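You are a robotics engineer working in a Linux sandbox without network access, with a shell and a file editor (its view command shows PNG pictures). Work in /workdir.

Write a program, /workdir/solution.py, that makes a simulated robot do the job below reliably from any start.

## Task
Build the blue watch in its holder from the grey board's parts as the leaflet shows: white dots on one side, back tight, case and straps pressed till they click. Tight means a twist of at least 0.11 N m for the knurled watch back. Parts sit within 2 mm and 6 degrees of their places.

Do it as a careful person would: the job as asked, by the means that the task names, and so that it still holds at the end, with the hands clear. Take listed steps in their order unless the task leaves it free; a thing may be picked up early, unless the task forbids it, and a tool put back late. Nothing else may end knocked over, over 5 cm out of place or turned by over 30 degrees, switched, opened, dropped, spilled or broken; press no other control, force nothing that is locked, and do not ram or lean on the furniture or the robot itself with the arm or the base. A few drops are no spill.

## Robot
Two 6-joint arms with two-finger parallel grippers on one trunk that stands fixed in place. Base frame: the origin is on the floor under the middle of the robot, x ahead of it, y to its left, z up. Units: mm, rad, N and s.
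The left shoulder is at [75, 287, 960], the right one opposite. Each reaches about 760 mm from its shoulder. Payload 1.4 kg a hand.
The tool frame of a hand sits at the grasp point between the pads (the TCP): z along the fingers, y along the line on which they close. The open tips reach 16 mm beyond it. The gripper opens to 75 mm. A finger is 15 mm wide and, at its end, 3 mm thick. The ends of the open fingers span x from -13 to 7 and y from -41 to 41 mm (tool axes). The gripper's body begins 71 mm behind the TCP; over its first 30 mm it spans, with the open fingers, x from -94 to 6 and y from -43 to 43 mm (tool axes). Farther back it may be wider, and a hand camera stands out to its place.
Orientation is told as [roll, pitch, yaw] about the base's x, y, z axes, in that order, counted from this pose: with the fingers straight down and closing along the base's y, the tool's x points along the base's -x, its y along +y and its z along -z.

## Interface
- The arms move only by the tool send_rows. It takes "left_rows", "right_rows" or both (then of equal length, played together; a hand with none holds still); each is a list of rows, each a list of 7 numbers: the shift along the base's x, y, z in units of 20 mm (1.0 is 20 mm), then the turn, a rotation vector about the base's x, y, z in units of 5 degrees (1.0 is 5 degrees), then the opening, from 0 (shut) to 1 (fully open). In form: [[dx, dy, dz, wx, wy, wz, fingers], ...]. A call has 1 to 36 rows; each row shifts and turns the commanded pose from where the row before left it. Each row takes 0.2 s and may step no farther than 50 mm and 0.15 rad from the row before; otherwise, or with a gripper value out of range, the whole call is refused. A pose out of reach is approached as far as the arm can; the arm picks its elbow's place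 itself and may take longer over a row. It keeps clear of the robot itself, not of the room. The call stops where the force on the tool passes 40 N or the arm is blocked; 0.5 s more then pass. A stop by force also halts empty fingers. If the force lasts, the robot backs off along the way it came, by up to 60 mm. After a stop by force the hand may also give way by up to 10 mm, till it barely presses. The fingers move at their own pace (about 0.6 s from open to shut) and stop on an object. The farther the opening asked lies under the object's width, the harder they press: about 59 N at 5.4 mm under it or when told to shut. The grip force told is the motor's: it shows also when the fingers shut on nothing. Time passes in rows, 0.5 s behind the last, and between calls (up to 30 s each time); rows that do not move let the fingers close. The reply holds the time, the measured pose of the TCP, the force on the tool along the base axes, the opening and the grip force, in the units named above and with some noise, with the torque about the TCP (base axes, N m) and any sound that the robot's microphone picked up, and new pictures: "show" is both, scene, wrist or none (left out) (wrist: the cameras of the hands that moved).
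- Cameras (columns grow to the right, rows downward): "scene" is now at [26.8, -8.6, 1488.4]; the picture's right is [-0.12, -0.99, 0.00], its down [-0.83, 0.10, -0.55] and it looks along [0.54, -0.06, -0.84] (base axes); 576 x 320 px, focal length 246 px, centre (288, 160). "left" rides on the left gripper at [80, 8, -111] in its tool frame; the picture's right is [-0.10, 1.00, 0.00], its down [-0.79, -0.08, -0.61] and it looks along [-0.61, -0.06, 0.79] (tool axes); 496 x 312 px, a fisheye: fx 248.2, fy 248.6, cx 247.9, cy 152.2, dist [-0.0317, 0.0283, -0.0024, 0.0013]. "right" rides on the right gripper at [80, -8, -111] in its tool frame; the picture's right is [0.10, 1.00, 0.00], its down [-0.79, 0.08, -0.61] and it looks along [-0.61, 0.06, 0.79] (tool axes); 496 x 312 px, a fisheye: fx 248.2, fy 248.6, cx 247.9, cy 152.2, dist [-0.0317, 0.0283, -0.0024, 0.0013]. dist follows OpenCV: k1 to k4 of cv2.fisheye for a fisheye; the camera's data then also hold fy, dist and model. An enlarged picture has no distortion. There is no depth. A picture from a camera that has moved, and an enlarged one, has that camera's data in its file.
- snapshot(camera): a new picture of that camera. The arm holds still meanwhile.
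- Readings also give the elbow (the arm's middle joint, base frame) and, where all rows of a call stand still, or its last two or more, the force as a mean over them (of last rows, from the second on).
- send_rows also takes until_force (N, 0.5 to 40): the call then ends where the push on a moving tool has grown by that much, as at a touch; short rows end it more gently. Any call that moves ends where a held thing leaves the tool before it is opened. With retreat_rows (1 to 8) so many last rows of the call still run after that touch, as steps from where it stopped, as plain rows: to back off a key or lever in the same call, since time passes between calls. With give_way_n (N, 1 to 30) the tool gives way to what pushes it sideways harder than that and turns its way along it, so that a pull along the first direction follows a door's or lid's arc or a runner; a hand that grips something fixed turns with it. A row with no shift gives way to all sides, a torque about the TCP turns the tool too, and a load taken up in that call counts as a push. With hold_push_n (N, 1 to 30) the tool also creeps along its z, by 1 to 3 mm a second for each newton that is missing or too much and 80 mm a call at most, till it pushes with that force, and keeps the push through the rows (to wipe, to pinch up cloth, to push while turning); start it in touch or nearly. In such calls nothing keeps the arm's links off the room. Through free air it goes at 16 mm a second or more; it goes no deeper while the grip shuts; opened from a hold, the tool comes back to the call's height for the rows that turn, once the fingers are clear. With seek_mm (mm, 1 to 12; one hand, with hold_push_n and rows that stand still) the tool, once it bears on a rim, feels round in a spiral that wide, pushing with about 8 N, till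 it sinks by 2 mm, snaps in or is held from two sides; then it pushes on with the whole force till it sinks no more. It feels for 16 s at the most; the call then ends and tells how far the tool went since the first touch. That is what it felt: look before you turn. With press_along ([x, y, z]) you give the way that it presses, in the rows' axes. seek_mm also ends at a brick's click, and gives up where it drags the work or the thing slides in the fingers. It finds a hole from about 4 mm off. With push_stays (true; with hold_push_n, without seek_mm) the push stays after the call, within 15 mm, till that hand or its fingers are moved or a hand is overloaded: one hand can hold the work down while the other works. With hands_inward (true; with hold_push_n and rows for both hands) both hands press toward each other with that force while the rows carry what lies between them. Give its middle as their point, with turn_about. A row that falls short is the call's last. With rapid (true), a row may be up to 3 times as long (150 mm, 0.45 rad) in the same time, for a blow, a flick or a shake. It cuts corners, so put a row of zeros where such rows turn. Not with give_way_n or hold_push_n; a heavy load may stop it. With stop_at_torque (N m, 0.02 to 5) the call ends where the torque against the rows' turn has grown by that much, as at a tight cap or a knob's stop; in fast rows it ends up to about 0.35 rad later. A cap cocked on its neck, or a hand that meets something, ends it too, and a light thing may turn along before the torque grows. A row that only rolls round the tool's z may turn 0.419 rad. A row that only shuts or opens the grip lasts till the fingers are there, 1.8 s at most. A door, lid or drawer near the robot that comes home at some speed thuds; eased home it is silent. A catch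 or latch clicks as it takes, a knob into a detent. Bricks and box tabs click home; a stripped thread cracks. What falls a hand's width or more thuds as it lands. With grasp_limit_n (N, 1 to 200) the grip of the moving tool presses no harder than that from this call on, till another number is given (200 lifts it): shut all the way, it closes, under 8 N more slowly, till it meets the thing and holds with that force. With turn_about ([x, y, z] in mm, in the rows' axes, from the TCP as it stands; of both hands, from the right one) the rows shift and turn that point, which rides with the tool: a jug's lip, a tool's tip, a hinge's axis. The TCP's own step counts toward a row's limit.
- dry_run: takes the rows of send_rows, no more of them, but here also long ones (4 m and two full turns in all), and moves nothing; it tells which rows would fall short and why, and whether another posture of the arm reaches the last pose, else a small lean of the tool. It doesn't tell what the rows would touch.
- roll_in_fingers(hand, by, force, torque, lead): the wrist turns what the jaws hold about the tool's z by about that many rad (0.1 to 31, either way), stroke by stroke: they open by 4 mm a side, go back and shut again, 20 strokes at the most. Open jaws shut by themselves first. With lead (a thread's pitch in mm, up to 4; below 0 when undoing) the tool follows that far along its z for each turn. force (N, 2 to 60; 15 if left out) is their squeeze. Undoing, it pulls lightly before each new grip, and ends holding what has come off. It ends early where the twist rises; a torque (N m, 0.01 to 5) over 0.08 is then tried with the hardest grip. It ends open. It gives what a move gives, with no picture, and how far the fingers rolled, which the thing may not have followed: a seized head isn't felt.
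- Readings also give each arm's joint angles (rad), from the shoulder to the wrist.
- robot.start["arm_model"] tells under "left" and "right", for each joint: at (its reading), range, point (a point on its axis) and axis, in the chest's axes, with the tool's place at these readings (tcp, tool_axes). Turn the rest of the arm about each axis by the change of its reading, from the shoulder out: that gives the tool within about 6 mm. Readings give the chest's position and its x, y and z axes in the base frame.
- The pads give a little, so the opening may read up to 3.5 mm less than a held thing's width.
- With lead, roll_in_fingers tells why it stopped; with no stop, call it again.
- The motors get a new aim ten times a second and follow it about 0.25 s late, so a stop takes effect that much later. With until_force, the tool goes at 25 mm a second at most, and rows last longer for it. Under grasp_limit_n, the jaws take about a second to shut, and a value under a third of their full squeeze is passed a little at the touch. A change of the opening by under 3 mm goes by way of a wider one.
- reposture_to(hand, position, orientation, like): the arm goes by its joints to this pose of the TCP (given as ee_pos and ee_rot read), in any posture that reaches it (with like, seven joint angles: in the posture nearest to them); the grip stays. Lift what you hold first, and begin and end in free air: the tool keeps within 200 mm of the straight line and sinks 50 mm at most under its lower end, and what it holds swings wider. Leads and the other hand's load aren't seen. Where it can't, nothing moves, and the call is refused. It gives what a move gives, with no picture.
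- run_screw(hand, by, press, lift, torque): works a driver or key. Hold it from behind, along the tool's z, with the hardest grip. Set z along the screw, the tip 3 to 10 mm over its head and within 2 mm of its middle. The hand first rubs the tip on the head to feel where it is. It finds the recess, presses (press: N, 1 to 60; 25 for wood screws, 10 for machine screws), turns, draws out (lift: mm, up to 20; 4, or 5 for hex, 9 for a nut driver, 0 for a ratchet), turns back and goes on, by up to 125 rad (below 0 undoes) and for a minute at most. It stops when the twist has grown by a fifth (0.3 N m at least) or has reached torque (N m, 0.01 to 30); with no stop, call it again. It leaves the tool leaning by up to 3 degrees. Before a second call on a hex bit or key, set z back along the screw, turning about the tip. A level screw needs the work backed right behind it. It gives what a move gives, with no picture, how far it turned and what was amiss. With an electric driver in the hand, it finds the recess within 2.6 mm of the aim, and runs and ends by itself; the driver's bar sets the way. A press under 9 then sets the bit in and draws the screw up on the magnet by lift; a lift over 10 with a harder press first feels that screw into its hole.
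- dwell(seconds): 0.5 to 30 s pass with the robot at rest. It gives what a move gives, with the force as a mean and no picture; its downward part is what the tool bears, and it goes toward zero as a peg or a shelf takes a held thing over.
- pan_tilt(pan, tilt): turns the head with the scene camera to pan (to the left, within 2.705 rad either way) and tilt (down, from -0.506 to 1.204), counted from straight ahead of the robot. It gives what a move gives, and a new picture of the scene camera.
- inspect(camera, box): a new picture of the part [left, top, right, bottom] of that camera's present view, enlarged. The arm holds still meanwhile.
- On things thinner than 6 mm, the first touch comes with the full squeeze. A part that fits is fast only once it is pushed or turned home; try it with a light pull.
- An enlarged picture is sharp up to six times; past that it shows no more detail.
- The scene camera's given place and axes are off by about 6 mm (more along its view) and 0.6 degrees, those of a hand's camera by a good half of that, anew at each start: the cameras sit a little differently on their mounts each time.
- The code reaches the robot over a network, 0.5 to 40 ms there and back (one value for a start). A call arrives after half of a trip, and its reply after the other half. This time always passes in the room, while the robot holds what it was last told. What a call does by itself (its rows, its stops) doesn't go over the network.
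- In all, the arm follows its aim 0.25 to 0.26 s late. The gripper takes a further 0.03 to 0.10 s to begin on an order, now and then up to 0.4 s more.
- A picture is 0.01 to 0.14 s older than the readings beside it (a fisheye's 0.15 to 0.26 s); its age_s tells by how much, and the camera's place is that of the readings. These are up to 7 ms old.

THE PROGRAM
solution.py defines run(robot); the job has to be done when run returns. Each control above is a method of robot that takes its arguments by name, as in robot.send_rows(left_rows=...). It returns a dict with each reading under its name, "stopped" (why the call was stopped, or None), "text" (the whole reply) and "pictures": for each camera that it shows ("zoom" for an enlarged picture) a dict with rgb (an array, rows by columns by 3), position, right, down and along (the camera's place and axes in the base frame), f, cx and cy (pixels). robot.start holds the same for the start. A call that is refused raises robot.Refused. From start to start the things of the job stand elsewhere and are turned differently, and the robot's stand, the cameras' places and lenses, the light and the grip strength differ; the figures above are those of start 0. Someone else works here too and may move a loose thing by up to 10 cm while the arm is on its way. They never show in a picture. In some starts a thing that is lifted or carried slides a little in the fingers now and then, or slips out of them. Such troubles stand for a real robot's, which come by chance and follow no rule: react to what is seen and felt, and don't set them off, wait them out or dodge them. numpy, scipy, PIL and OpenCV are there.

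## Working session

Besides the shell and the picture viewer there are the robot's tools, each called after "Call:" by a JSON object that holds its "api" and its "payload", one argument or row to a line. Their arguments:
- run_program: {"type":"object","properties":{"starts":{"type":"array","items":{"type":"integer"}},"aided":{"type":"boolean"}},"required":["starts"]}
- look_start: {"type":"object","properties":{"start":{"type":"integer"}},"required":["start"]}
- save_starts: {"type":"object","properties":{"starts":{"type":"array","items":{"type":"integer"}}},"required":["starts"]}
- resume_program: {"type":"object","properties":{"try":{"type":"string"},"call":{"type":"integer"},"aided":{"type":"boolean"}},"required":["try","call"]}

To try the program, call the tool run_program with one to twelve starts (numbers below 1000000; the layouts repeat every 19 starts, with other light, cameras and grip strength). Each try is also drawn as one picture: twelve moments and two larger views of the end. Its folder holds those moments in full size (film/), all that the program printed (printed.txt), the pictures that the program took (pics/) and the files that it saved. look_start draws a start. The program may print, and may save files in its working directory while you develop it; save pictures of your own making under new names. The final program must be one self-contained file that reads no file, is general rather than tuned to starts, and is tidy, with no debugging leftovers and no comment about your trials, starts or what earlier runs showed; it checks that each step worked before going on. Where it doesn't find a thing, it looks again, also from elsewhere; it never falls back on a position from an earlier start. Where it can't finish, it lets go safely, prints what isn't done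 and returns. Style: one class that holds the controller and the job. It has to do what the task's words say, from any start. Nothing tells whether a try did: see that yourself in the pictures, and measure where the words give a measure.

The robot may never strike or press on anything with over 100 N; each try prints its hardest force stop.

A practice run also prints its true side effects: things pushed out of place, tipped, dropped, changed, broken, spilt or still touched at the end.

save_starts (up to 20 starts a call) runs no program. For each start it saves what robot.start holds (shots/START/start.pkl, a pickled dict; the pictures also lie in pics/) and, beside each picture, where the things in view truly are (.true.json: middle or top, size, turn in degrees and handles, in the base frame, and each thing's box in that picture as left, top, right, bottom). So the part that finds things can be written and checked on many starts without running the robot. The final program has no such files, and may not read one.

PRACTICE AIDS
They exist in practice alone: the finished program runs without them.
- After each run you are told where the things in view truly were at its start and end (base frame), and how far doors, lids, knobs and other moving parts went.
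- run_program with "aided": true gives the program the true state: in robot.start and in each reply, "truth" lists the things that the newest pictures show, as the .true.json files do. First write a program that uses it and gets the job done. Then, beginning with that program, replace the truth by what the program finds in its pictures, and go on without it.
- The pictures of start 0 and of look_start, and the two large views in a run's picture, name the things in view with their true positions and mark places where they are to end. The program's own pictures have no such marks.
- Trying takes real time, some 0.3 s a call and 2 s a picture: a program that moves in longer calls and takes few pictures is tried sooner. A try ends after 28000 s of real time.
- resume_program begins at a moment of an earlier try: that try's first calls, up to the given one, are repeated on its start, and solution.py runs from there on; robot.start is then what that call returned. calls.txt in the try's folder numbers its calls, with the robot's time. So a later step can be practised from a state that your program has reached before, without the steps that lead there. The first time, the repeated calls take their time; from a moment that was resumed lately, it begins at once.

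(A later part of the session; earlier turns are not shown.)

View /workdir/tmp/m.png

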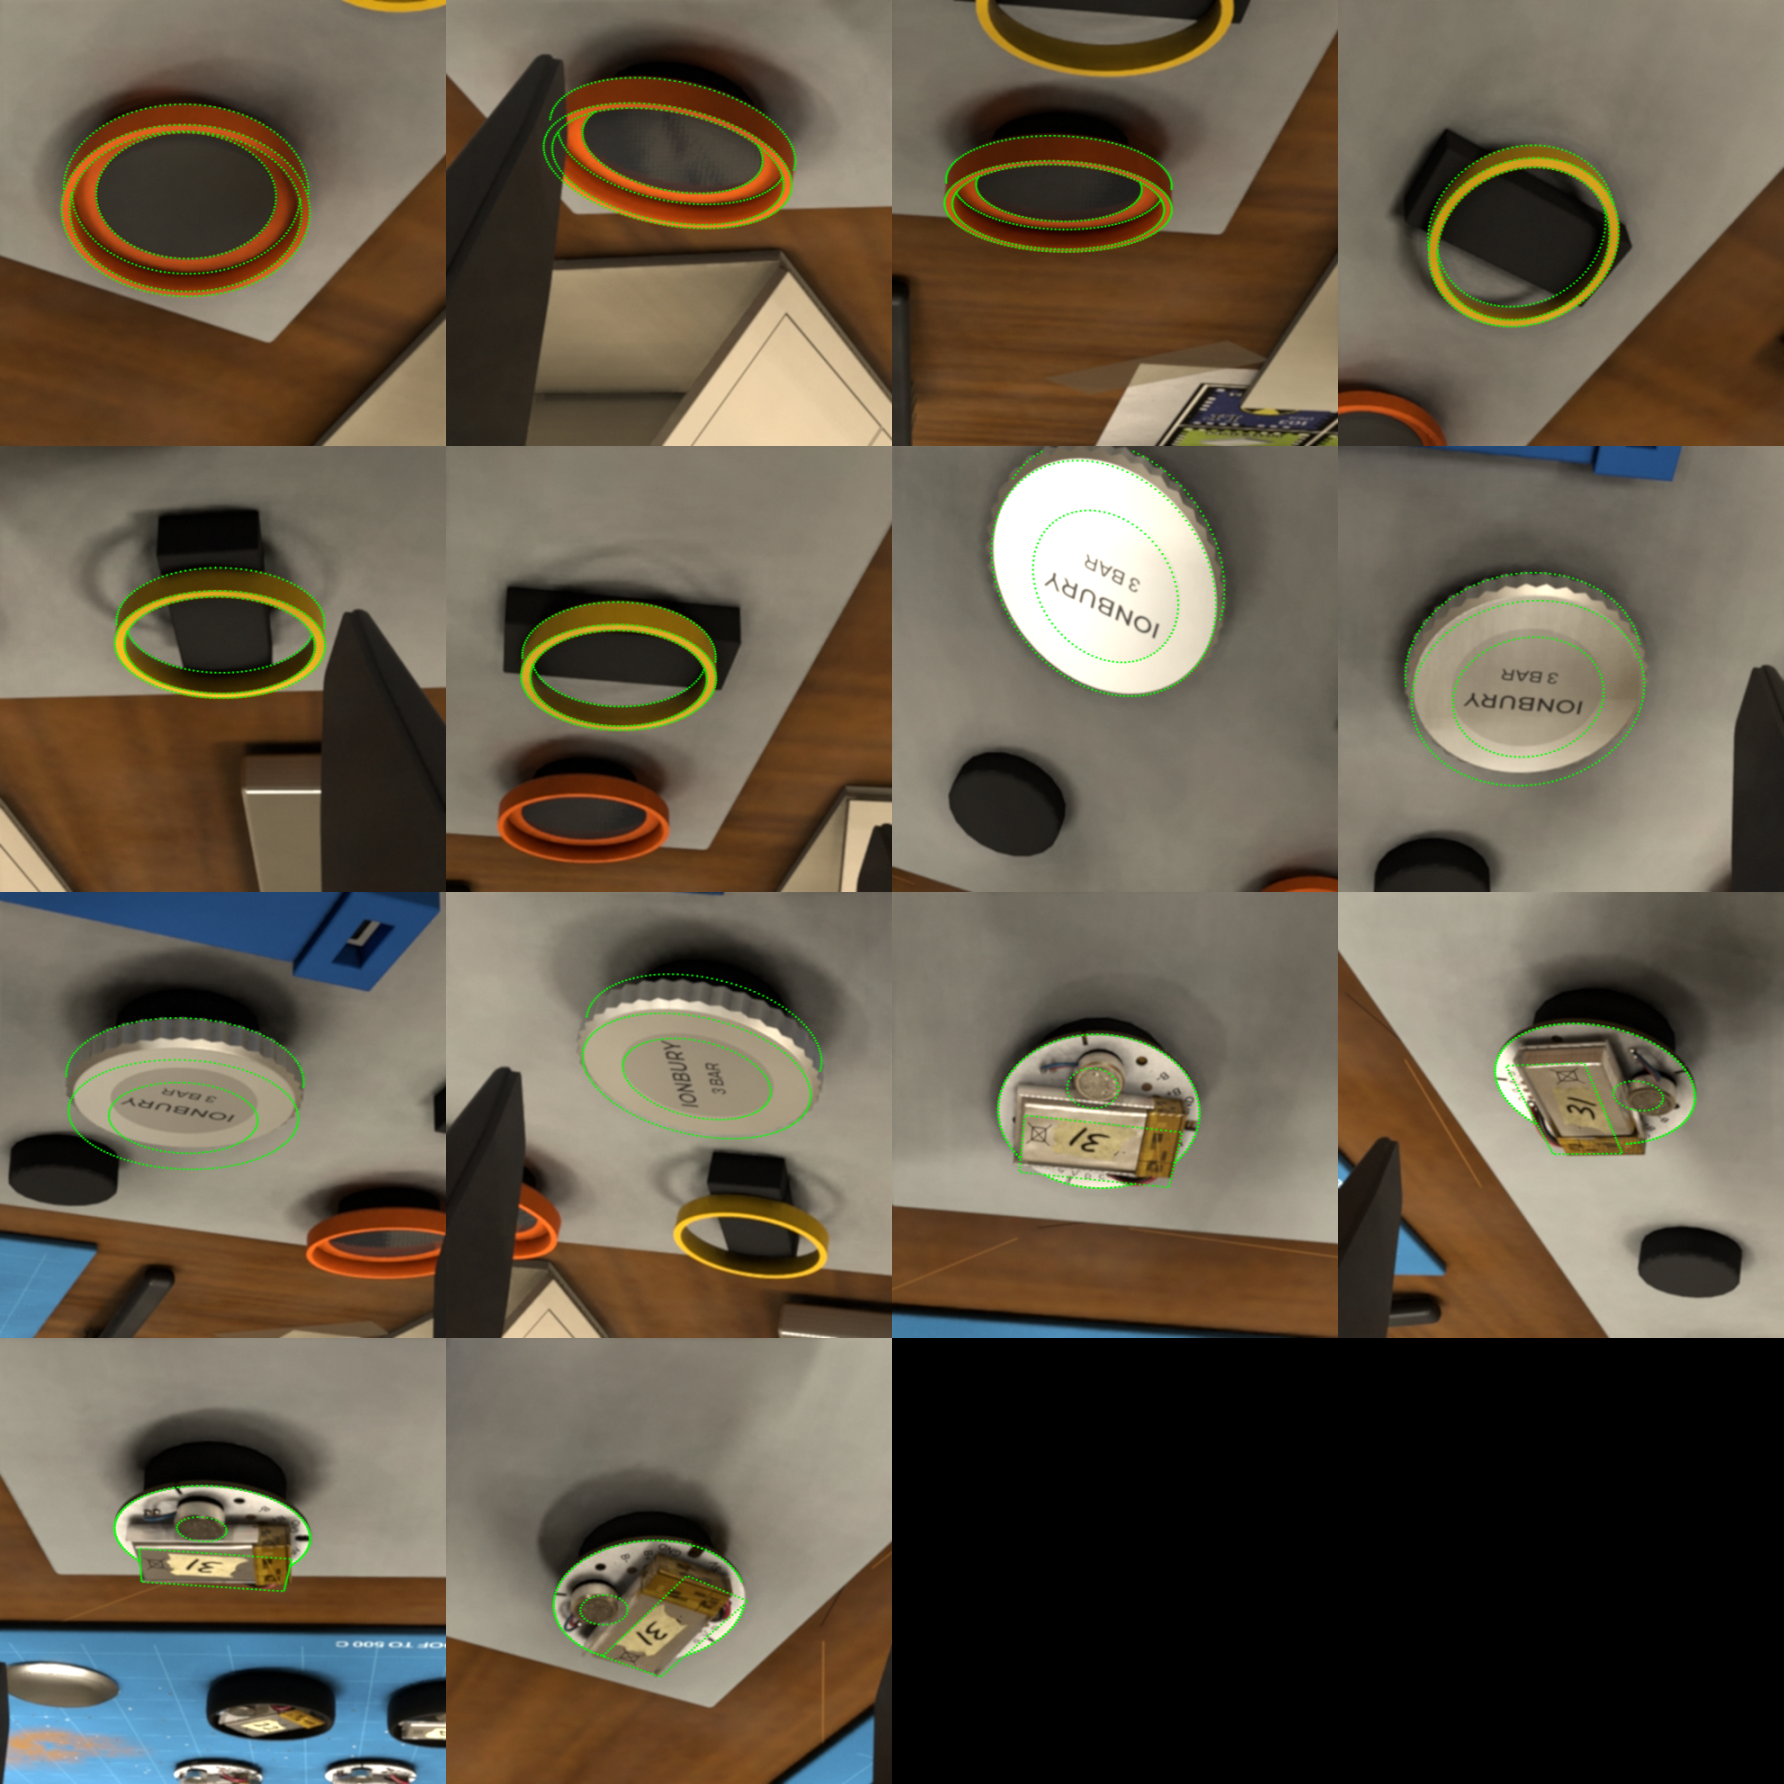

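```bash
cd /workdir && ls && cat kin.py && cat explib.py && cat ylib.py
```

```text
__pycache__
cal_h2.py
cal_h3.py
cal_holder.py
cal_p2.py
cal_parts.py
dev.py
e1.py
e2.py
e3.py
e4.py
e5.py
e6.py
e7.py
e8.py
e9.py
eng.py
explib.py
kin.py
mont.py
pics
runs
shots
solution.py
start0
tmp
v.py
ylib.py
import numpy as np
from scipy.spatial.transform import Rotation as Rot
R0 = np.diag([-1., 1, -1])
KP = dict(off=20., L1=264., L2=252.2, bend=.241, L3=74., tz=166.4, tx=44.)
def fk(h, q, K=KP):
    B = Rot.from_euler('z', q[0]).as_matrix(); th = q[1] + q[2] + q[3] - np.pi
    R = B @ Rot.from_euler('YXZ', [th, q[4], q[5]]).as_matrix() @ R0
    a = q[1] + q[2] - K['bend']
    r = K['off'] + K['L1'] * np.sin(q[1]) + K['L2'] * np.sin(a) - K['L3'] * np.sin(th)
    z = K['L1'] * np.cos(q[1]) + K['L2'] * np.cos(a) - K['L3'] * np.cos(th)
    M = np.eye(4); M[:3, :3] = R; M[:3, 3] = np.array([60, 300 if h == 'left' else -300, 960]) + B @ [r, 0, z] + R @ [K['tx'], 0, K['tz']]
    return M
def ik(h, M, K=KP):
    R = M[:3, :3]; W = M[:3, 3] - R @ [K['tx'], 0, K['tz']] - [60, 300 if h == 'left' else -300, 960]
    phi = np.arctan2(W[1], W[0]); th, al, be = Rot.from_matrix(Rot.from_euler('z', -phi).as_matrix() @ R @ R0).as_euler('YXZ')
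    r = np.hypot(W[0], W[1]) - K['off'] + K['L3'] * np.sin(th); z = W[2] + K['L3'] * np.cos(th)
    c = (r * r + z * z - K['L1']**2 - K['L2']**2) / (2 * K['L1'] * K['L2']); e = np.arccos(np.clip(c, -1, 1))
    q1 = np.arctan2(r, z) - np.arctan2(K['L2'] * np.sin(e), K['L1'] + K['L2'] * np.cos(e)); q2 = e + K['bend']
    return np.array([phi, q1, q2, th + np.pi - q1 - q2, al, be])
def qread(h, o):
    j = o[h + '_joint angles']; s = 1 if h == 'right' else -1
    return np.array([s * j[0], j[1], j[3], j[4], -s * (j[5] - np.pi / 2), -s * j[6]])
def Mread(h, o):
    M = np.eye(4); M[:3, :3] = Rot.from_euler('xyz', o[h + '_ee_rot']).as_matrix() @ R0; M[:3, 3] = o[h + '_ee_pos']; return M
import numpy as np, cv2, os, json, pickle
from scipy.spatial.transform import Rotation as Rot
R0 = np.diag([-1., 1, -1])
def rpy2R(r): return Rot.from_euler('xyz', r).as_matrix() @ R0
def toolR(yaw, pitch=0., roll=0.):
    return Rot.from_euler('xyz', np.radians([roll, pitch, yaw])).as_matrix() @ R0
def proj(p, P):
    d = np.array(P, float) - p['position']
    x, y, z = d @ p['right'], d @ p['down'], d @ p['along']
    if p.get('model') == 'fisheye':
        r = np.hypot(x, y); th = np.arctan2(r, z); k = p['dist']
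        td = th * (1 + k[0] * th**2 + k[1] * th**4 + k[2] * th**6 + k[3] * th**8)
        return np.array([p['cx'] + p['f'] * td * x / r, p['cy'] + p['fy'] * td * y / r])
    return np.array([p['cx'] + p['f'] * x / z, p['cy'] + p['f'] * y / z])
class X:
    def __init__(s, robot):
        s.r = robot; s.o = robot.start; s.op = {h: s.o[h + '_width'] / 75 for h in ('left', 'right')}
        s.op = {h: min(1, v + .002) for h, v in s.op.items()}
        s.log = []
    def pose(s, h): return np.array(s.o[h + '_ee_pos']), rpy2R(s.o[h + '_ee_rot'])
    def brief(s, h, tag=''):
        o = s.o
        print(tag, 't', o['t'], h, o[h + '_ee_pos'], np.round(np.degrees(o[h + '_ee_rot']), 1), 'F', o[h + '_wrist_force'], 'T', o[h + '_ft_torque'], 'w', o[h + '_width'], o[h + '_grasp_force'], 'q', o[h + '_joint angles'], o['stopped'] or '')
    def rows(s, h, rows, **kw):
        kw.setdefault('show', 'none')
        s.o = s.r.send_rows(**{h + '_rows': [[float(v) for v in r] for r in rows]}, **kw)
        return s.o
    def rel(s, h, d, w=(0, 0, 0), op=None, step=30, n=None, **kw):
        if op is not None: s.op[h] = op
        d = np.array(d, float); w = np.array(w, float)
        n = n or int(max(1, np.ceil(np.linalg.norm(d) / step), np.ceil(np.linalg.norm(w) / 0.13)))
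        return s.rows(h, [[*(d / 20 / n), *(np.degrees(w) / 5 / n), s.op[h]]] * n, **kw)
    def go(s, h, P, R=None, op=None, **kw):
        p, r = s.pose(h)
        w = Rot.from_matrix(R @ r.T).as_rotvec() if R is not None else np.zeros(3)
        return s.rel(h, np.array(P) - p, w, op, **kw)
    def keep(s, o, tag):
        for c, p in o['pictures'].items():
            s.log.append(dict(tag=tag, cam=c, pic=p, o={k: v for k, v in o.items() if k != 'pictures'}))
    def snap(s, cam, tag=''):
        o = s.r.snapshot(camera=cam); s.keep(o, tag); return o['pictures'][cam]
    def zoom(s, cam, c, w, tag=''):
        W, H = (576, 320) if cam == 'scene' else (496, 312)
        h = w * H / W
        l = float(np.clip(c[0] - w / 2, 0, W - w)); t = float(np.clip(c[1] - h / 2, 0, H - h))
        o = s.r.inspect(camera=cam, box=[l, t, l + w, t + h]); s.keep(o, tag); return o['pictures']['zoom']
    def dump(s, name='log.pkl'): pickle.dump(s.log, open(name, 'wb'))
    def zoom2(s, cam, c, w, tag=''):
        l = float(np.clip(c[0] - w / 2, 0, 496 - w)); t = float(np.clip(c[1] - w / 2, 0, 312 - w))
        o = s.r.inspect(camera=cam, box=[l, t, l + w, t + w]); s.keep(o, tag); return o['pictures']['zoom']
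import sys; sys.path.insert(0, '/workdir')
from kin import fk, ik, Mread
def TT(p, R):
    M = np.eye(4); M[:3, :3] = R; M[:3, 3] = p; return M
class Y(X):
    def __init__(s, robot):
        X.__init__(s, robot); s.cmd = {h: Mread(h, s.o) for h in ('left', 'right')}; s.tr = []
    def path(s, h, Ms, tag='', **kw):
        rows = []; c = s.cmd[h]
        for M in Ms:
            w = Rot.from_matrix(M[:3, :3] @ c[:3, :3].T).as_rotvec(); d = M[:3, 3] - c[:3, 3]
            n = int(max(1, np.ceil(np.linalg.norm(d) / 30), np.ceil(np.linalg.norm(w) / 0.13)))
            rows += [[*(d / 20 / n), *(np.degrees(w) / 5 / n), s.op[h]]] * n; c = M
        s.rows(h, rows, **kw); s.cmd[h] = c
        m = Mread(h, s.o); s.tr.append((tag, h, c, m, {k: v for k, v in s.o.items() if k != 'pictures'}))
        print(tag, 't', s.o['t'], 'err', np.round(m[:3, 3] - c[:3, 3], 1), 'dq', np.round(1000 * (ik(h, m) - ik(h, c)), 1), s.o['stopped'] or '')
```

```bash
cd /workdir && cat eng.py && cat cal_parts.py && cat cal_p2.py && cat dev.py
```

```text
"""Offline engine for measuring shapes."""
import numpy as np, cv2
from scipy.spatial.transform import Rotation as Rot
def T(R=np.eye(3), p=(0, 0, 0)):
    M = np.eye(4); M[:3, :3] = R; M[:3, 3] = p; return M
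def TV(v): return T(Rot.from_rotvec(v[3:]).as_matrix(), v[:3])
def TZ(p, yaw): return T(Rot.from_euler('z', yaw, degrees=True).as_matrix(), p)
def app(M, P): return P @ M[:3, :3].T + M[:3, 3]
inv = np.linalg.inv
def camT(p):
    R = np.array([p['right'], p['down'], p['along']], float).T
    u, _, vt = np.linalg.svd(R)
    return T(u @ vt, p['position'])
def project(p, C):
    x, y, z = C[..., 0], C[..., 1], C[..., 2]
    if p.get('model') == 'fisheye':
        r = np.hypot(x, y) + 1e-9; th = np.arctan2(r, z); k = p['dist']; t2 = th * th
        s = th * (1 + t2 * (k[0] + t2 * (k[1] + t2 * (k[2] + t2 * k[3])))) / r
        return np.stack([p['cx'] + p['f'] * s * x, p['cy'] + p['fy'] * s * y], -1) - OFF
    z = np.maximum(z, 1)
    return np.stack([p['cx'] + p['f'] * x / z, p['cy'] + p['f'] * y / z], -1) - OFF
OFF = 0.0
def box(x0, x1, y0, y1, z0, z1, e='tvb'): return dict(k='box', lo=np.array([x0, y0, z0], float), hi=np.array([x1, y1, z1], float), e=e)
def tube(x, y, r, z0, z1, ri=0., e='tbi'): return dict(k='tube', c=np.array([x, y], float), r=r, ri=ri, z0=z0, z1=z1, e=e)
def outline(solids, counts=None, step=2.):
    P, Tn, I = [], [], []; cn = []
    def N(L):
        n = counts[len(cn)] if counts else max(1, int(L / step)); cn.append(n); return n
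    def seg(a, b, i):
        a, b = np.array(a, float), np.array(b, float); L = np.linalg.norm(b - a) + 1e-9; n = N(L)
        t = (np.arange(n) + .5) / n
        P.append(a + t[:, None] * (b - a)); Tn.append(np.tile((b - a) / L, (n, 1))); I.append(np.full(n, i))
    def circ(c, r, z, i):
        n = N(max(2 * np.pi * r, 10 * step)); a = (np.arange(n) + .5) / n * 2 * np.pi
        P.append(np.c_[c[0] + r * np.cos(a), c[1] + r * np.sin(a), a * 0 + z]); Tn.append(np.c_[-np.sin(a), np.cos(a), a * 0]); I.append(np.full(n, i))
    for i, s in enumerate(solids):
        if s['k'] == 'box':
            (x0, y0, z0), (x1, y1, z1) = s['lo'], s['hi']; c = [(x0, y0), (x1, y0), (x1, y1), (x0, y1)]
            for j in range(4):
                if 't' in s['e']: seg((*c[j], z1), (*c[(j + 1) % 4], z1), i)
                if 'b' in s['e']: seg((*c[j], z0), (*c[(j + 1) % 4], z0), i)
                if 'v' in s['e']: seg((*c[j], z0), (*c[j], z1), i)
        else:
            if 't' in s['e']: circ(s['c'], s['r'], s['z1'], i)
            if 'b' in s['e']: circ(s['c'], s['r'], s['z0'], i)
            if s['ri'] and 'i' in s['e']: circ(s['c'], s['ri'], s['z1'], i)
            if s['ri'] and 'j' in s['e']: circ(s['c'], s['ri'], s['z0'], i)
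    return np.vstack(P), np.vstack(Tn), np.concatenate(I), cn
def hidden(solids, eye, P, m=0.08):
    D = eye - P; D = np.where(np.abs(D) < 1e-9, 1e-9, D); out = np.zeros(len(P), bool)
    for s in solids:
        if s.get('ghost'): continue
        if s['k'] == 'box':
            a, b = (s['lo'] + m - P) / D, (s['hi'] - m - P) / D
            t0, t1 = np.minimum(a, b).max(1), np.maximum(a, b).min(1)
            if (s['hi'] - s['lo']).min() > 2 * m: out |= (t1 > np.maximum(t0, 0)) & (t0 < 1)
        elif s['z1'] - s['z0'] > 2 * m:
            a, b = (s['z0'] + m - P[:, 2]) / D[:, 2], (s['z1'] - m - P[:, 2]) / D[:, 2]
            t0, t1 = np.clip(np.minimum(a, b), 0, 1), np.clip(np.maximum(a, b), 0, 1)
            Q = P[:, :2] - s['c']; d = D[:, :2]
            tm = np.clip(-(Q * d).sum(1) / (d * d).sum(1), t0, t1)
            rad = lambda t: np.linalg.norm(Q + t[:, None] * d, axis=1)
            out |= (t1 > t0) & (rad(tm) < s['r'] - m) & (np.maximum(rad(t0), rad(t1)) > s['ri'] + m)
    return out
def prep(p):
    if 'img' not in p: p['img'] = cv2.GaussianBlur(p['rgb'].astype('f4'), (0, 0), 0.7)
    return p['img']
def seen(p, M, solids, P, Tn):
    """M: body->camera"""
    uv = project(p, app(M, P)); t = project(p, app(M, P + .1 * Tn)) - uv
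    L = np.linalg.norm(t, axis=1) + 1e-9; t /= L[:, None]; n = np.c_[-t[:, 1], t[:, 0]]
    H, W = p['rgb'].shape[:2]
    ok = (uv[:, 0] > 4) & (uv[:, 0] < W - 5) & (uv[:, 1] > 4) & (uv[:, 1] < H - 5) & (app(M, P)[:, 2] > 20)
    ok &= ~hidden(solids, inv(M)[:3, 3], P)
    if 'mask' in p:
        i = np.clip(np.round(uv).astype(int), 0, [W - 1, H - 1]); ok &= p['mask'][i[:, 1], i[:, 0]] == 0
    return uv, n, ok
def measure(p, uv, n, half):
    img = prep(p); s = np.arange(-half - 2, half + 3.); t = np.c_[n[:, 1], -n[:, 0]]
    prof = 0
    for k in (-1.5, 0, 1.5):
        q = (uv[:, None] + k * t[:, None] + s[None, :, None] * n[:, None]).astype('f4')
        prof = prof + cv2.remap(img, q[..., 0], q[..., 1], cv2.INTER_LINEAR, borderMode=cv2.BORDER_REPLICATE) / 3
    g = np.linalg.norm(prof[:, 2:] - prof[:, :-2], axis=2); s = s[2:-2]
    a, b, c = g[:, :-2], g[:, 1:-1], g[:, 2:]
    sc = np.where((b >= a) & (b > c), b / (b + 15) * np.exp(-.5 * (s / (half * .8))**2), 0)
    j = sc.argmax(1); r = np.arange(len(j)); a, b, c = a[r, j], b[r, j], c[r, j]
    d = s[j] + np.clip(.5 * (a - c) / np.minimum(a - 2 * b + c, -1e-6), -.5, .5)
    return d, np.where(sc[r, j] > 0, b, 0)
def coarse(pics, M, solids, span=16, yaws=np.arange(-6, 7, 2.), stepmm=1.):
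    P, Tn, I, _ = outline(solids, step=3.); g = np.arange(-span, span + .01, stepmm); G = np.stack(np.meshgrid(g, g, indexing='ij'), -1).reshape(-1, 2)
    best = (-1e9, None); tens = []
    for p in pics:
        ppm = p['f'] / np.linalg.norm(M[:3, 3]); sg = max(.7, ppm * stepmm * .4)
        im = cv2.GaussianBlur(p['rgb'].astype('f4'), (0, 0), sg)
        gx, gy = cv2.Sobel(im, -1, 1, 0) * sg / 8, cv2.Sobel(im, -1, 0, 1) * sg / 8
        a, b, c = (gx * gx).sum(2), (gx * gy).sum(2), (gy * gy).sum(2); nrm = a + c + 9
        tens.append(np.dstack([(a - c) / nrm, 2 * b / nrm]))
    for yaw in yaws:
        My = M @ TZ([0, 0, 0], yaw); S = 0
        for p, ten in zip(pics, tens):
            uv, n, ok = seen(p, My, solids, P, Tn)
            if not ok.any(): continue
            Q = P[ok]; n = n[ok]; uv = uv[ok]
            J = np.stack([project(p, app(My, Q + e)) - uv for e in np.eye(3)[:2]], -1)
            q = (uv[:, None] + np.einsum('nij,gj->ngi', J, G)).astype('f4')
            v = cv2.remap(ten, q[..., 0], q[..., 1], cv2.INTER_NEAREST)
            S = S + (v[..., 0] * (n[:, :1]**2 - n[:, 1:]**2) + v[..., 1] * (2 * n[:, :1] * n[:, 1:])).sum(0)
        k = np.argmax(S)
        if S[k] > best[0]: best = (S[k], My @ T(p=[*G[k], 0]))
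    return best[1]
def bundle(groups, model, par, free, wins=(2., 1., .6, .4), prior=(5, .06), step=1.5, verbose=True, psig=1.):
    """groups: list of [pics, M(body->camera)]; model(par)->solids. Refines M's and par[free]."""
    par0 = dict(par)
    for win in wins:
      for it in range(2):
        sol = model(par); P, Tn, I, cn = outline(sol, step=step); dP = []
        for k in free:
            q = dict(par); q[k] += 1e-3; dP.append((outline(model(q), cn)[0] - P) / 1e-3)
        nf = len(free); rowsJ, rowsr, rowsw, rowsc, owner = [], [], [], [], []
        for gi, g in enumerate(groups):
            M = g[1]
            for p in g[0]:
                uv, n, ok = seen(p, M, sol, P, Tn)
                if not ok.any(): continue
                ppm = p['f'] / np.linalg.norm(M[:3, 3]); half = max(2, int(win * ppm))
                d, st = measure(p, uv[ok], n[ok], half); Q = P[ok]; n = n[ok]; uv = uv[ok]
                G = np.stack([((project(p, app(M, Q + .01 * e)) - uv) * n).sum(1) / .01 for e in np.eye(3)], -1)
                J = np.zeros((len(Q), nf + 6 * len(groups)))
                for j in range(nf): J[:, j] = (G * dP[j][ok]).sum(1)
                J[:, nf + 6 * gi:nf + 6 * gi + 3] = G; J[:, nf + 6 * gi + 3:nf + 6 * gi + 6] = np.cross(Q, G)
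                rowsJ.append(J); rowsr.append(d); rowsw.append((st > 4) * st / (st + 15)); rowsc.append(np.full(len(d), max(half * .35, .6))); owner.append(np.full(len(d), gi))
        J, r, w, c, owner = map(np.concatenate, (rowsJ, rowsr, rowsw, rowsc, owner))
        L = np.r_[np.full(nf, 1 / psig**2), np.tile([1 / prior[0]**2] * 3 + [1 / prior[1]**2] * 3, len(groups))]
        x = np.zeros(J.shape[1]); b0 = np.zeros(J.shape[1]); b0[:nf] = [par0[k] - par[k] for k in free]
        for _ in range(8):
            ww = w / (1 + ((r - J @ x) / c)**2)**2
            A = (J.T * ww) @ J + np.diag(L); x = np.linalg.solve(A, (J.T * ww) @ r + L * b0)
        for j, k in enumerate(free): par[k] += x[j]
        for gi, g in enumerate(groups): g[1] = g[1] @ TV(x[nf + 6 * gi:nf + 6 * gi + 6])
    res = r - J @ x
    if verbose:
        sd = np.sqrt(np.diag(np.linalg.inv(A)))
        print(' '.join(f'{k}={par[k]:.2f}({sd[j]:.2f})' for j, k in enumerate(free)))
        print('mad', [round(float(np.median(np.abs(res[(owner == gi) & (w > 0)]))), 2) for gi in range(len(groups))])
    return par
def draw(p, M, solids, sc=1, col=(0, 255, 0), im=None, gain=1.3):
    if im is None: im = cv2.resize(np.clip(p['rgb'] * gain, 0, 255).astype('u1'), None, fx=sc, fy=sc, interpolation=cv2.INTER_CUBIC)
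    P, Tn, I, _ = outline(solids, step=.8); uv, n, ok = seen(p, M, solids, P, Tn)
    for u in (uv[ok] + .5) * sc - .5: cv2.circle(im, tuple(np.round(u * 16).astype(int)), 8, col, -1, cv2.LINE_AA, 4)
    return im
from dev import *; from eng import *; import eng, sys
eng.OFF = .5
np.set_printoptions(suppress=True, linewidth=200)
L = pickle.load(open('runs/011_start2/log.pkl', 'rb'))
def mk(f):
    def m(q):
        return f(**q)
    return m
P = {}
P['bezel'] = ([510, -40, 794], 0, dict(r=21.2, h=6., ri=19., f=2.5, g=15.5),
  mk(lambda r, h, ri, f, g: [tube(0, 0, r, 0, h, ri, 'tbi'), tube(0, 0, ri, 0, f, g, 'ti')]))
P['ring'] = ([443, -40, 794], 0, dict(r=17.5, h=5., ri=15.8),
  mk(lambda r, h, ri: [tube(0, 0, r, 0, h, ri, 'tbij')]))
P['back'] = ([443, -115, 794], 0, dict(r=20.7, h=7., r1=20., r2=13., k=6.5),
  mk(lambda r, h, r1, r2, k: [tube(0, 0, r, 0, k, 0, 'b'), tube(0, 0, r1, k, h, r2, 'ti')]))
P['disp'] = ([510, -210, 794], 0, dict(r=17.5, z0=2.5, z1=3.6, x0=-3., x1=11., y0=-13., y1=14., h=8., mx=-8.5, my=-2., mr=4., mh=7.),
  mk(lambda r, z0, z1, x0, x1, y0, y1, h, mx, my, mr, mh: [tube(0, 0, r, z0, z1, 0, 'tb'), box(x0, x1, y0, y1, z1, h, 't'), tube(mx, my, mr, z1, mh, 0, 't')]))
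def strap(w, t, e0, e1, ew, eh, sx, sy, L, z0, dy=None, dr=None, b0=None, bw=None, bh=None):
    S = [box(-w, w, -L, e0, z0, t, 'tvb'), box(-ew, ew, e0, e1, 0, eh, 'tvb'), dict(box(-sx, sx, -sy, sy, eh - .01, eh, 't'), ghost=1)]
    if dy: S += [tube(0, dy, dr, t, t + .05, 0, 't'), box(-bw, bw, b0, -L, 0, bh, 'tvb')]
    return S
P['holed'] = ([393, -152 + 53 - 6.3, 794], 0, dict(w=9.5, t=3.5, e0=-6., e1=6.3, ew=10., eh=4.3, sx=5., sy=2.2, L=99.5, z0=0.), mk(strap))
P['buckle'] = ([443, -199 + 40.5 - 6.3, 794], 0, dict(w=9.5, t=3.5, e0=-6., e1=6.3, ew=10., eh=4.3, sx=5., sy=2.2, L=61.5, z0=0., dy=-10., dr=2., b0=-74.5, bw=11., bh=4.), mk(strap))
def case(r, h, ri, f, g, r0, h0, aw, a1, az0, az, lw, l1, lz0, lz, ty, tx, tw, tz, dy, dr):
    S = [tube(0, 0, r, h0, h, ri, 'tbi'), tube(0, 0, r0, 0, h0, g, 'b'), tube(0, 0, ri, 0, f, g, 'ti'), tube(0, -dy, dr, az, az + .05, 0, 't')]
    for s in (-1, 1):
        Y = lambda a, b: sorted([s * a, s * b])
        S += [box(-aw, aw, *Y(ri + .3, a1), az0, az), box(-lw, lw, *Y(a1, l1), lz0, lz), box(-tx, tx, *Y(ty - tw, ty + tw), lz, tz, 't')]
    return S
P['case'] = ([477, -375, 780], -70, dict(r=20., h=12., ri=18., f=2., g=15., r0=19., h0=3., aw=10., a1=24., az0=4., az=9., lw=8.5, l1=35.5, lz0=4., lz=6., ty=30.5, tx=4.7, tw=1.8, tz=10., dy=21.8, dr=1.9), mk(case))
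BP = dict(h=6., rx=55., ry=5., rr=12.5, rh=14., l0=-93., l1=-84., l2=28., l3=123.)
BM = mk(lambda h, rx, ry, rr, rh, l0, l1, l2, l3: [box(-95, 95, -125, 125, 0, h, 't'), tube(rx, ry, rr, h, rh, 0, 'tb'), box(l0, l1, l2, l3, h, h + .05, 't')])
def fingers(p):
    m = np.zeros(p['rgb'].shape[:2], 'u1')
    if p.get('model'): cv2.fillPoly(m, [np.array([[85, 235], [180, 118], [195, 122], [190, 265], [305, 270], [308, 130], [322, 130], [405, 235], [496, 312], [0, 312]])], 1)
    return m
if __name__ == '__main__':
    WB = T(p=[455, -125, 780]); G = []; E = {}
    for e in L:
        k, n = e['tag'].split()
        if n == 'all' and int(k) < 12:
            e['pic']['mask'] = fingers(e['pic'])
            g = [[e['pic']], coarse([e['pic']], inv(camT(e['pic'])) @ WB, BM(BP), span=24, stepmm=1.5)]; G.append(g); E[k] = g
    bundle(G, BM, BP, [], wins=(8, 6, 4, 3, 2)); bundle(G, BM, BP, [k for k in BP if k != 'h'], wins=(4, 3, 2, 2, 1), psig=3)
    for k, g in E.items():
        C = camT(g[0][0]); Ct = WB @ inv(g[1]); print(k, (Ct - C)[:3, 3].round(1), np.degrees(Rot.from_matrix(Ct[:3, :3] @ C[:3, :3].T).as_rotvec()).round(2))
    grid([draw(g[0][0], g[1], BM(BP)) for g in G[::2]], 3, 'tmp/m.png')
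    pickle.dump((BP, {k: WB @ inv(g[1]) for k, g in E.items()}), open('tmp/board.pkl', 'wb'))
from cal_parts import *
BP, CT = pickle.load(open('tmp/board.pkl', 'rb'))
for k in ('5', '8', '11'): CT.pop(k)
FIX = dict(bezel=['r'], ring=['r'], back=['r1'], disp=['r', 'z1'], holed=['L', 'z0'], buckle=['b0', 'z0'], case=['l1', 'h'])
dR = Rot.from_rotvec(np.radians([1.6, -3.3, 2])).as_matrix()
res = {}; ims = []
for n in sys.argv[1:]:
    c, yaw, par, model = P[n]; W = TZ(c, yaw); G = []; ks = []
    for k in range(17):
        pics = [e['pic'] for e in L if e['tag'] in (f'{k} {n}', f'{k} {n}2')]
        if not pics: continue
        C = camT(pics[0]); C = CT.get(str(k), T(dR @ C[:3, :3], C[:3, 3] + [-6, -1, -6]))
        G.append([pics, coarse(pics, inv(C) @ W, model(par), span=14, yaws=[0], stepmm=.5)]); ks.append(k)
    bundle(G, model, par, [], wins=(2, 1.5, 1), prior=(3, .01), step=.7, verbose=False)
    bundle(G, model, par, [k for k in par if k not in FIX[n]], wins=(1.2, 1, .8, .6, .4, .3), prior=(3, .02), step=.7)
    for k, g in zip(ks, G):
        if str(k) in CT: M = CT[str(k)] @ g[1]; print('  ', k, M[:3, 3].round(1), np.degrees(Rot.from_matrix(M[:3, :3]).as_rotvec()).round(1))
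    ims += [draw(p, g[1], model(par)) for g in G for p in g[0]][:4]
grid(ims, 4, 'tmp/m.png', .9)
import json, pickle, glob, numpy as np, cv2
def loadpic(path):
    p = json.load(open(path[:-4] + '.json'))
    p = {k: (np.array(v) if isinstance(v, list) else v) for k, v in p.items()}
    p['rgb'] = cv2.imread(path)[:, :, ::-1].copy()
    return p
def grid(ims, cols, out, sc=1):
    ims = [cv2.resize(i, None, fx=sc, fy=sc, interpolation=cv2.INTER_AREA if sc < 1 else cv2.INTER_CUBIC) if sc != 1 else i for i in ims]
    H = max(i.shape[0] for i in ims); W = max(i.shape[1] for i in ims)
    ims = [cv2.copyMakeBorder(i, 0, H - i.shape[0], 0, W - i.shape[1], 0) for i in ims]
    while len(ims) % cols: ims.append(ims[0] * 0)
    cv2.imwrite(out, np.vstack([np.hstack(ims[i:i + cols]) for i in range(0, len(ims), cols)])[:, :, ::-1])
```

```bash
cd /workdir && time python3 cal_p2.py holed buckle case
```

```text
w=9.41(0.07) t=3.80(0.09) e0=-6.25(0.06) e1=6.13(0.07) ew=10.18(0.08) eh=3.83(0.09) sx=5.30(0.06) sy=2.24(0.04)
mad [0.36, 0.1, 0.09, 0.35, 0.1]
   7 [ 395.1 -103.5  790.2] [ 1.  -2.9 -0.5]
   9 [ 397.  -105.7  786.6] [ 0.1 -5.2  0.3]
   10 [ 397.1 -112.   784.6] [ -3.3 -15.8  -0.9]
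w=9.21(0.02) t=2.57(0.03) e0=-6.02(0.03) e1=6.04(0.03) ew=10.00(0.02) eh=4.22(0.04) sx=5.21(0.03) sy=2.21(0.02) L=61.78(0.04) dy=-10.19(0.07) dr=1.72(0.05) bw=11.02(0.03) bh=2.58(0.05)
mad [0.14, 0.15, 0.22, 0.12]
   3 [ 443.4 -165.2  794.2] [-0.3 -1.  -0.1]
   9 [ 443.2 -164.9  794.4] [-0.2 -0.1  0.2]
   10 [ 442.7 -164.2  795.1] [0.1 0.2 0.3]
r=20.22(0.02) ri=18.49(0.02) f=1.83(0.10) g=14.30(0.12) r0=19.60(0.06) h0=4.26(0.04) aw=9.90(0.03) a1=25.34(0.03) az0=5.03(0.07) az=9.73(0.03) lw=7.99(0.02) lz0=4.83(0.05) lz=6.27(0.03) ty=31.87(0.04) tx=4.83(0.05) tw=1.85(0.03) tz=10.15(0.03) dy=22.64(0.06) dr=2.03(0.04)
mad [0.61, 0.23, 0.23, 0.24, 0.21]
real	0m12.357s
user	0m15.240s
sys	0m0.923s
```

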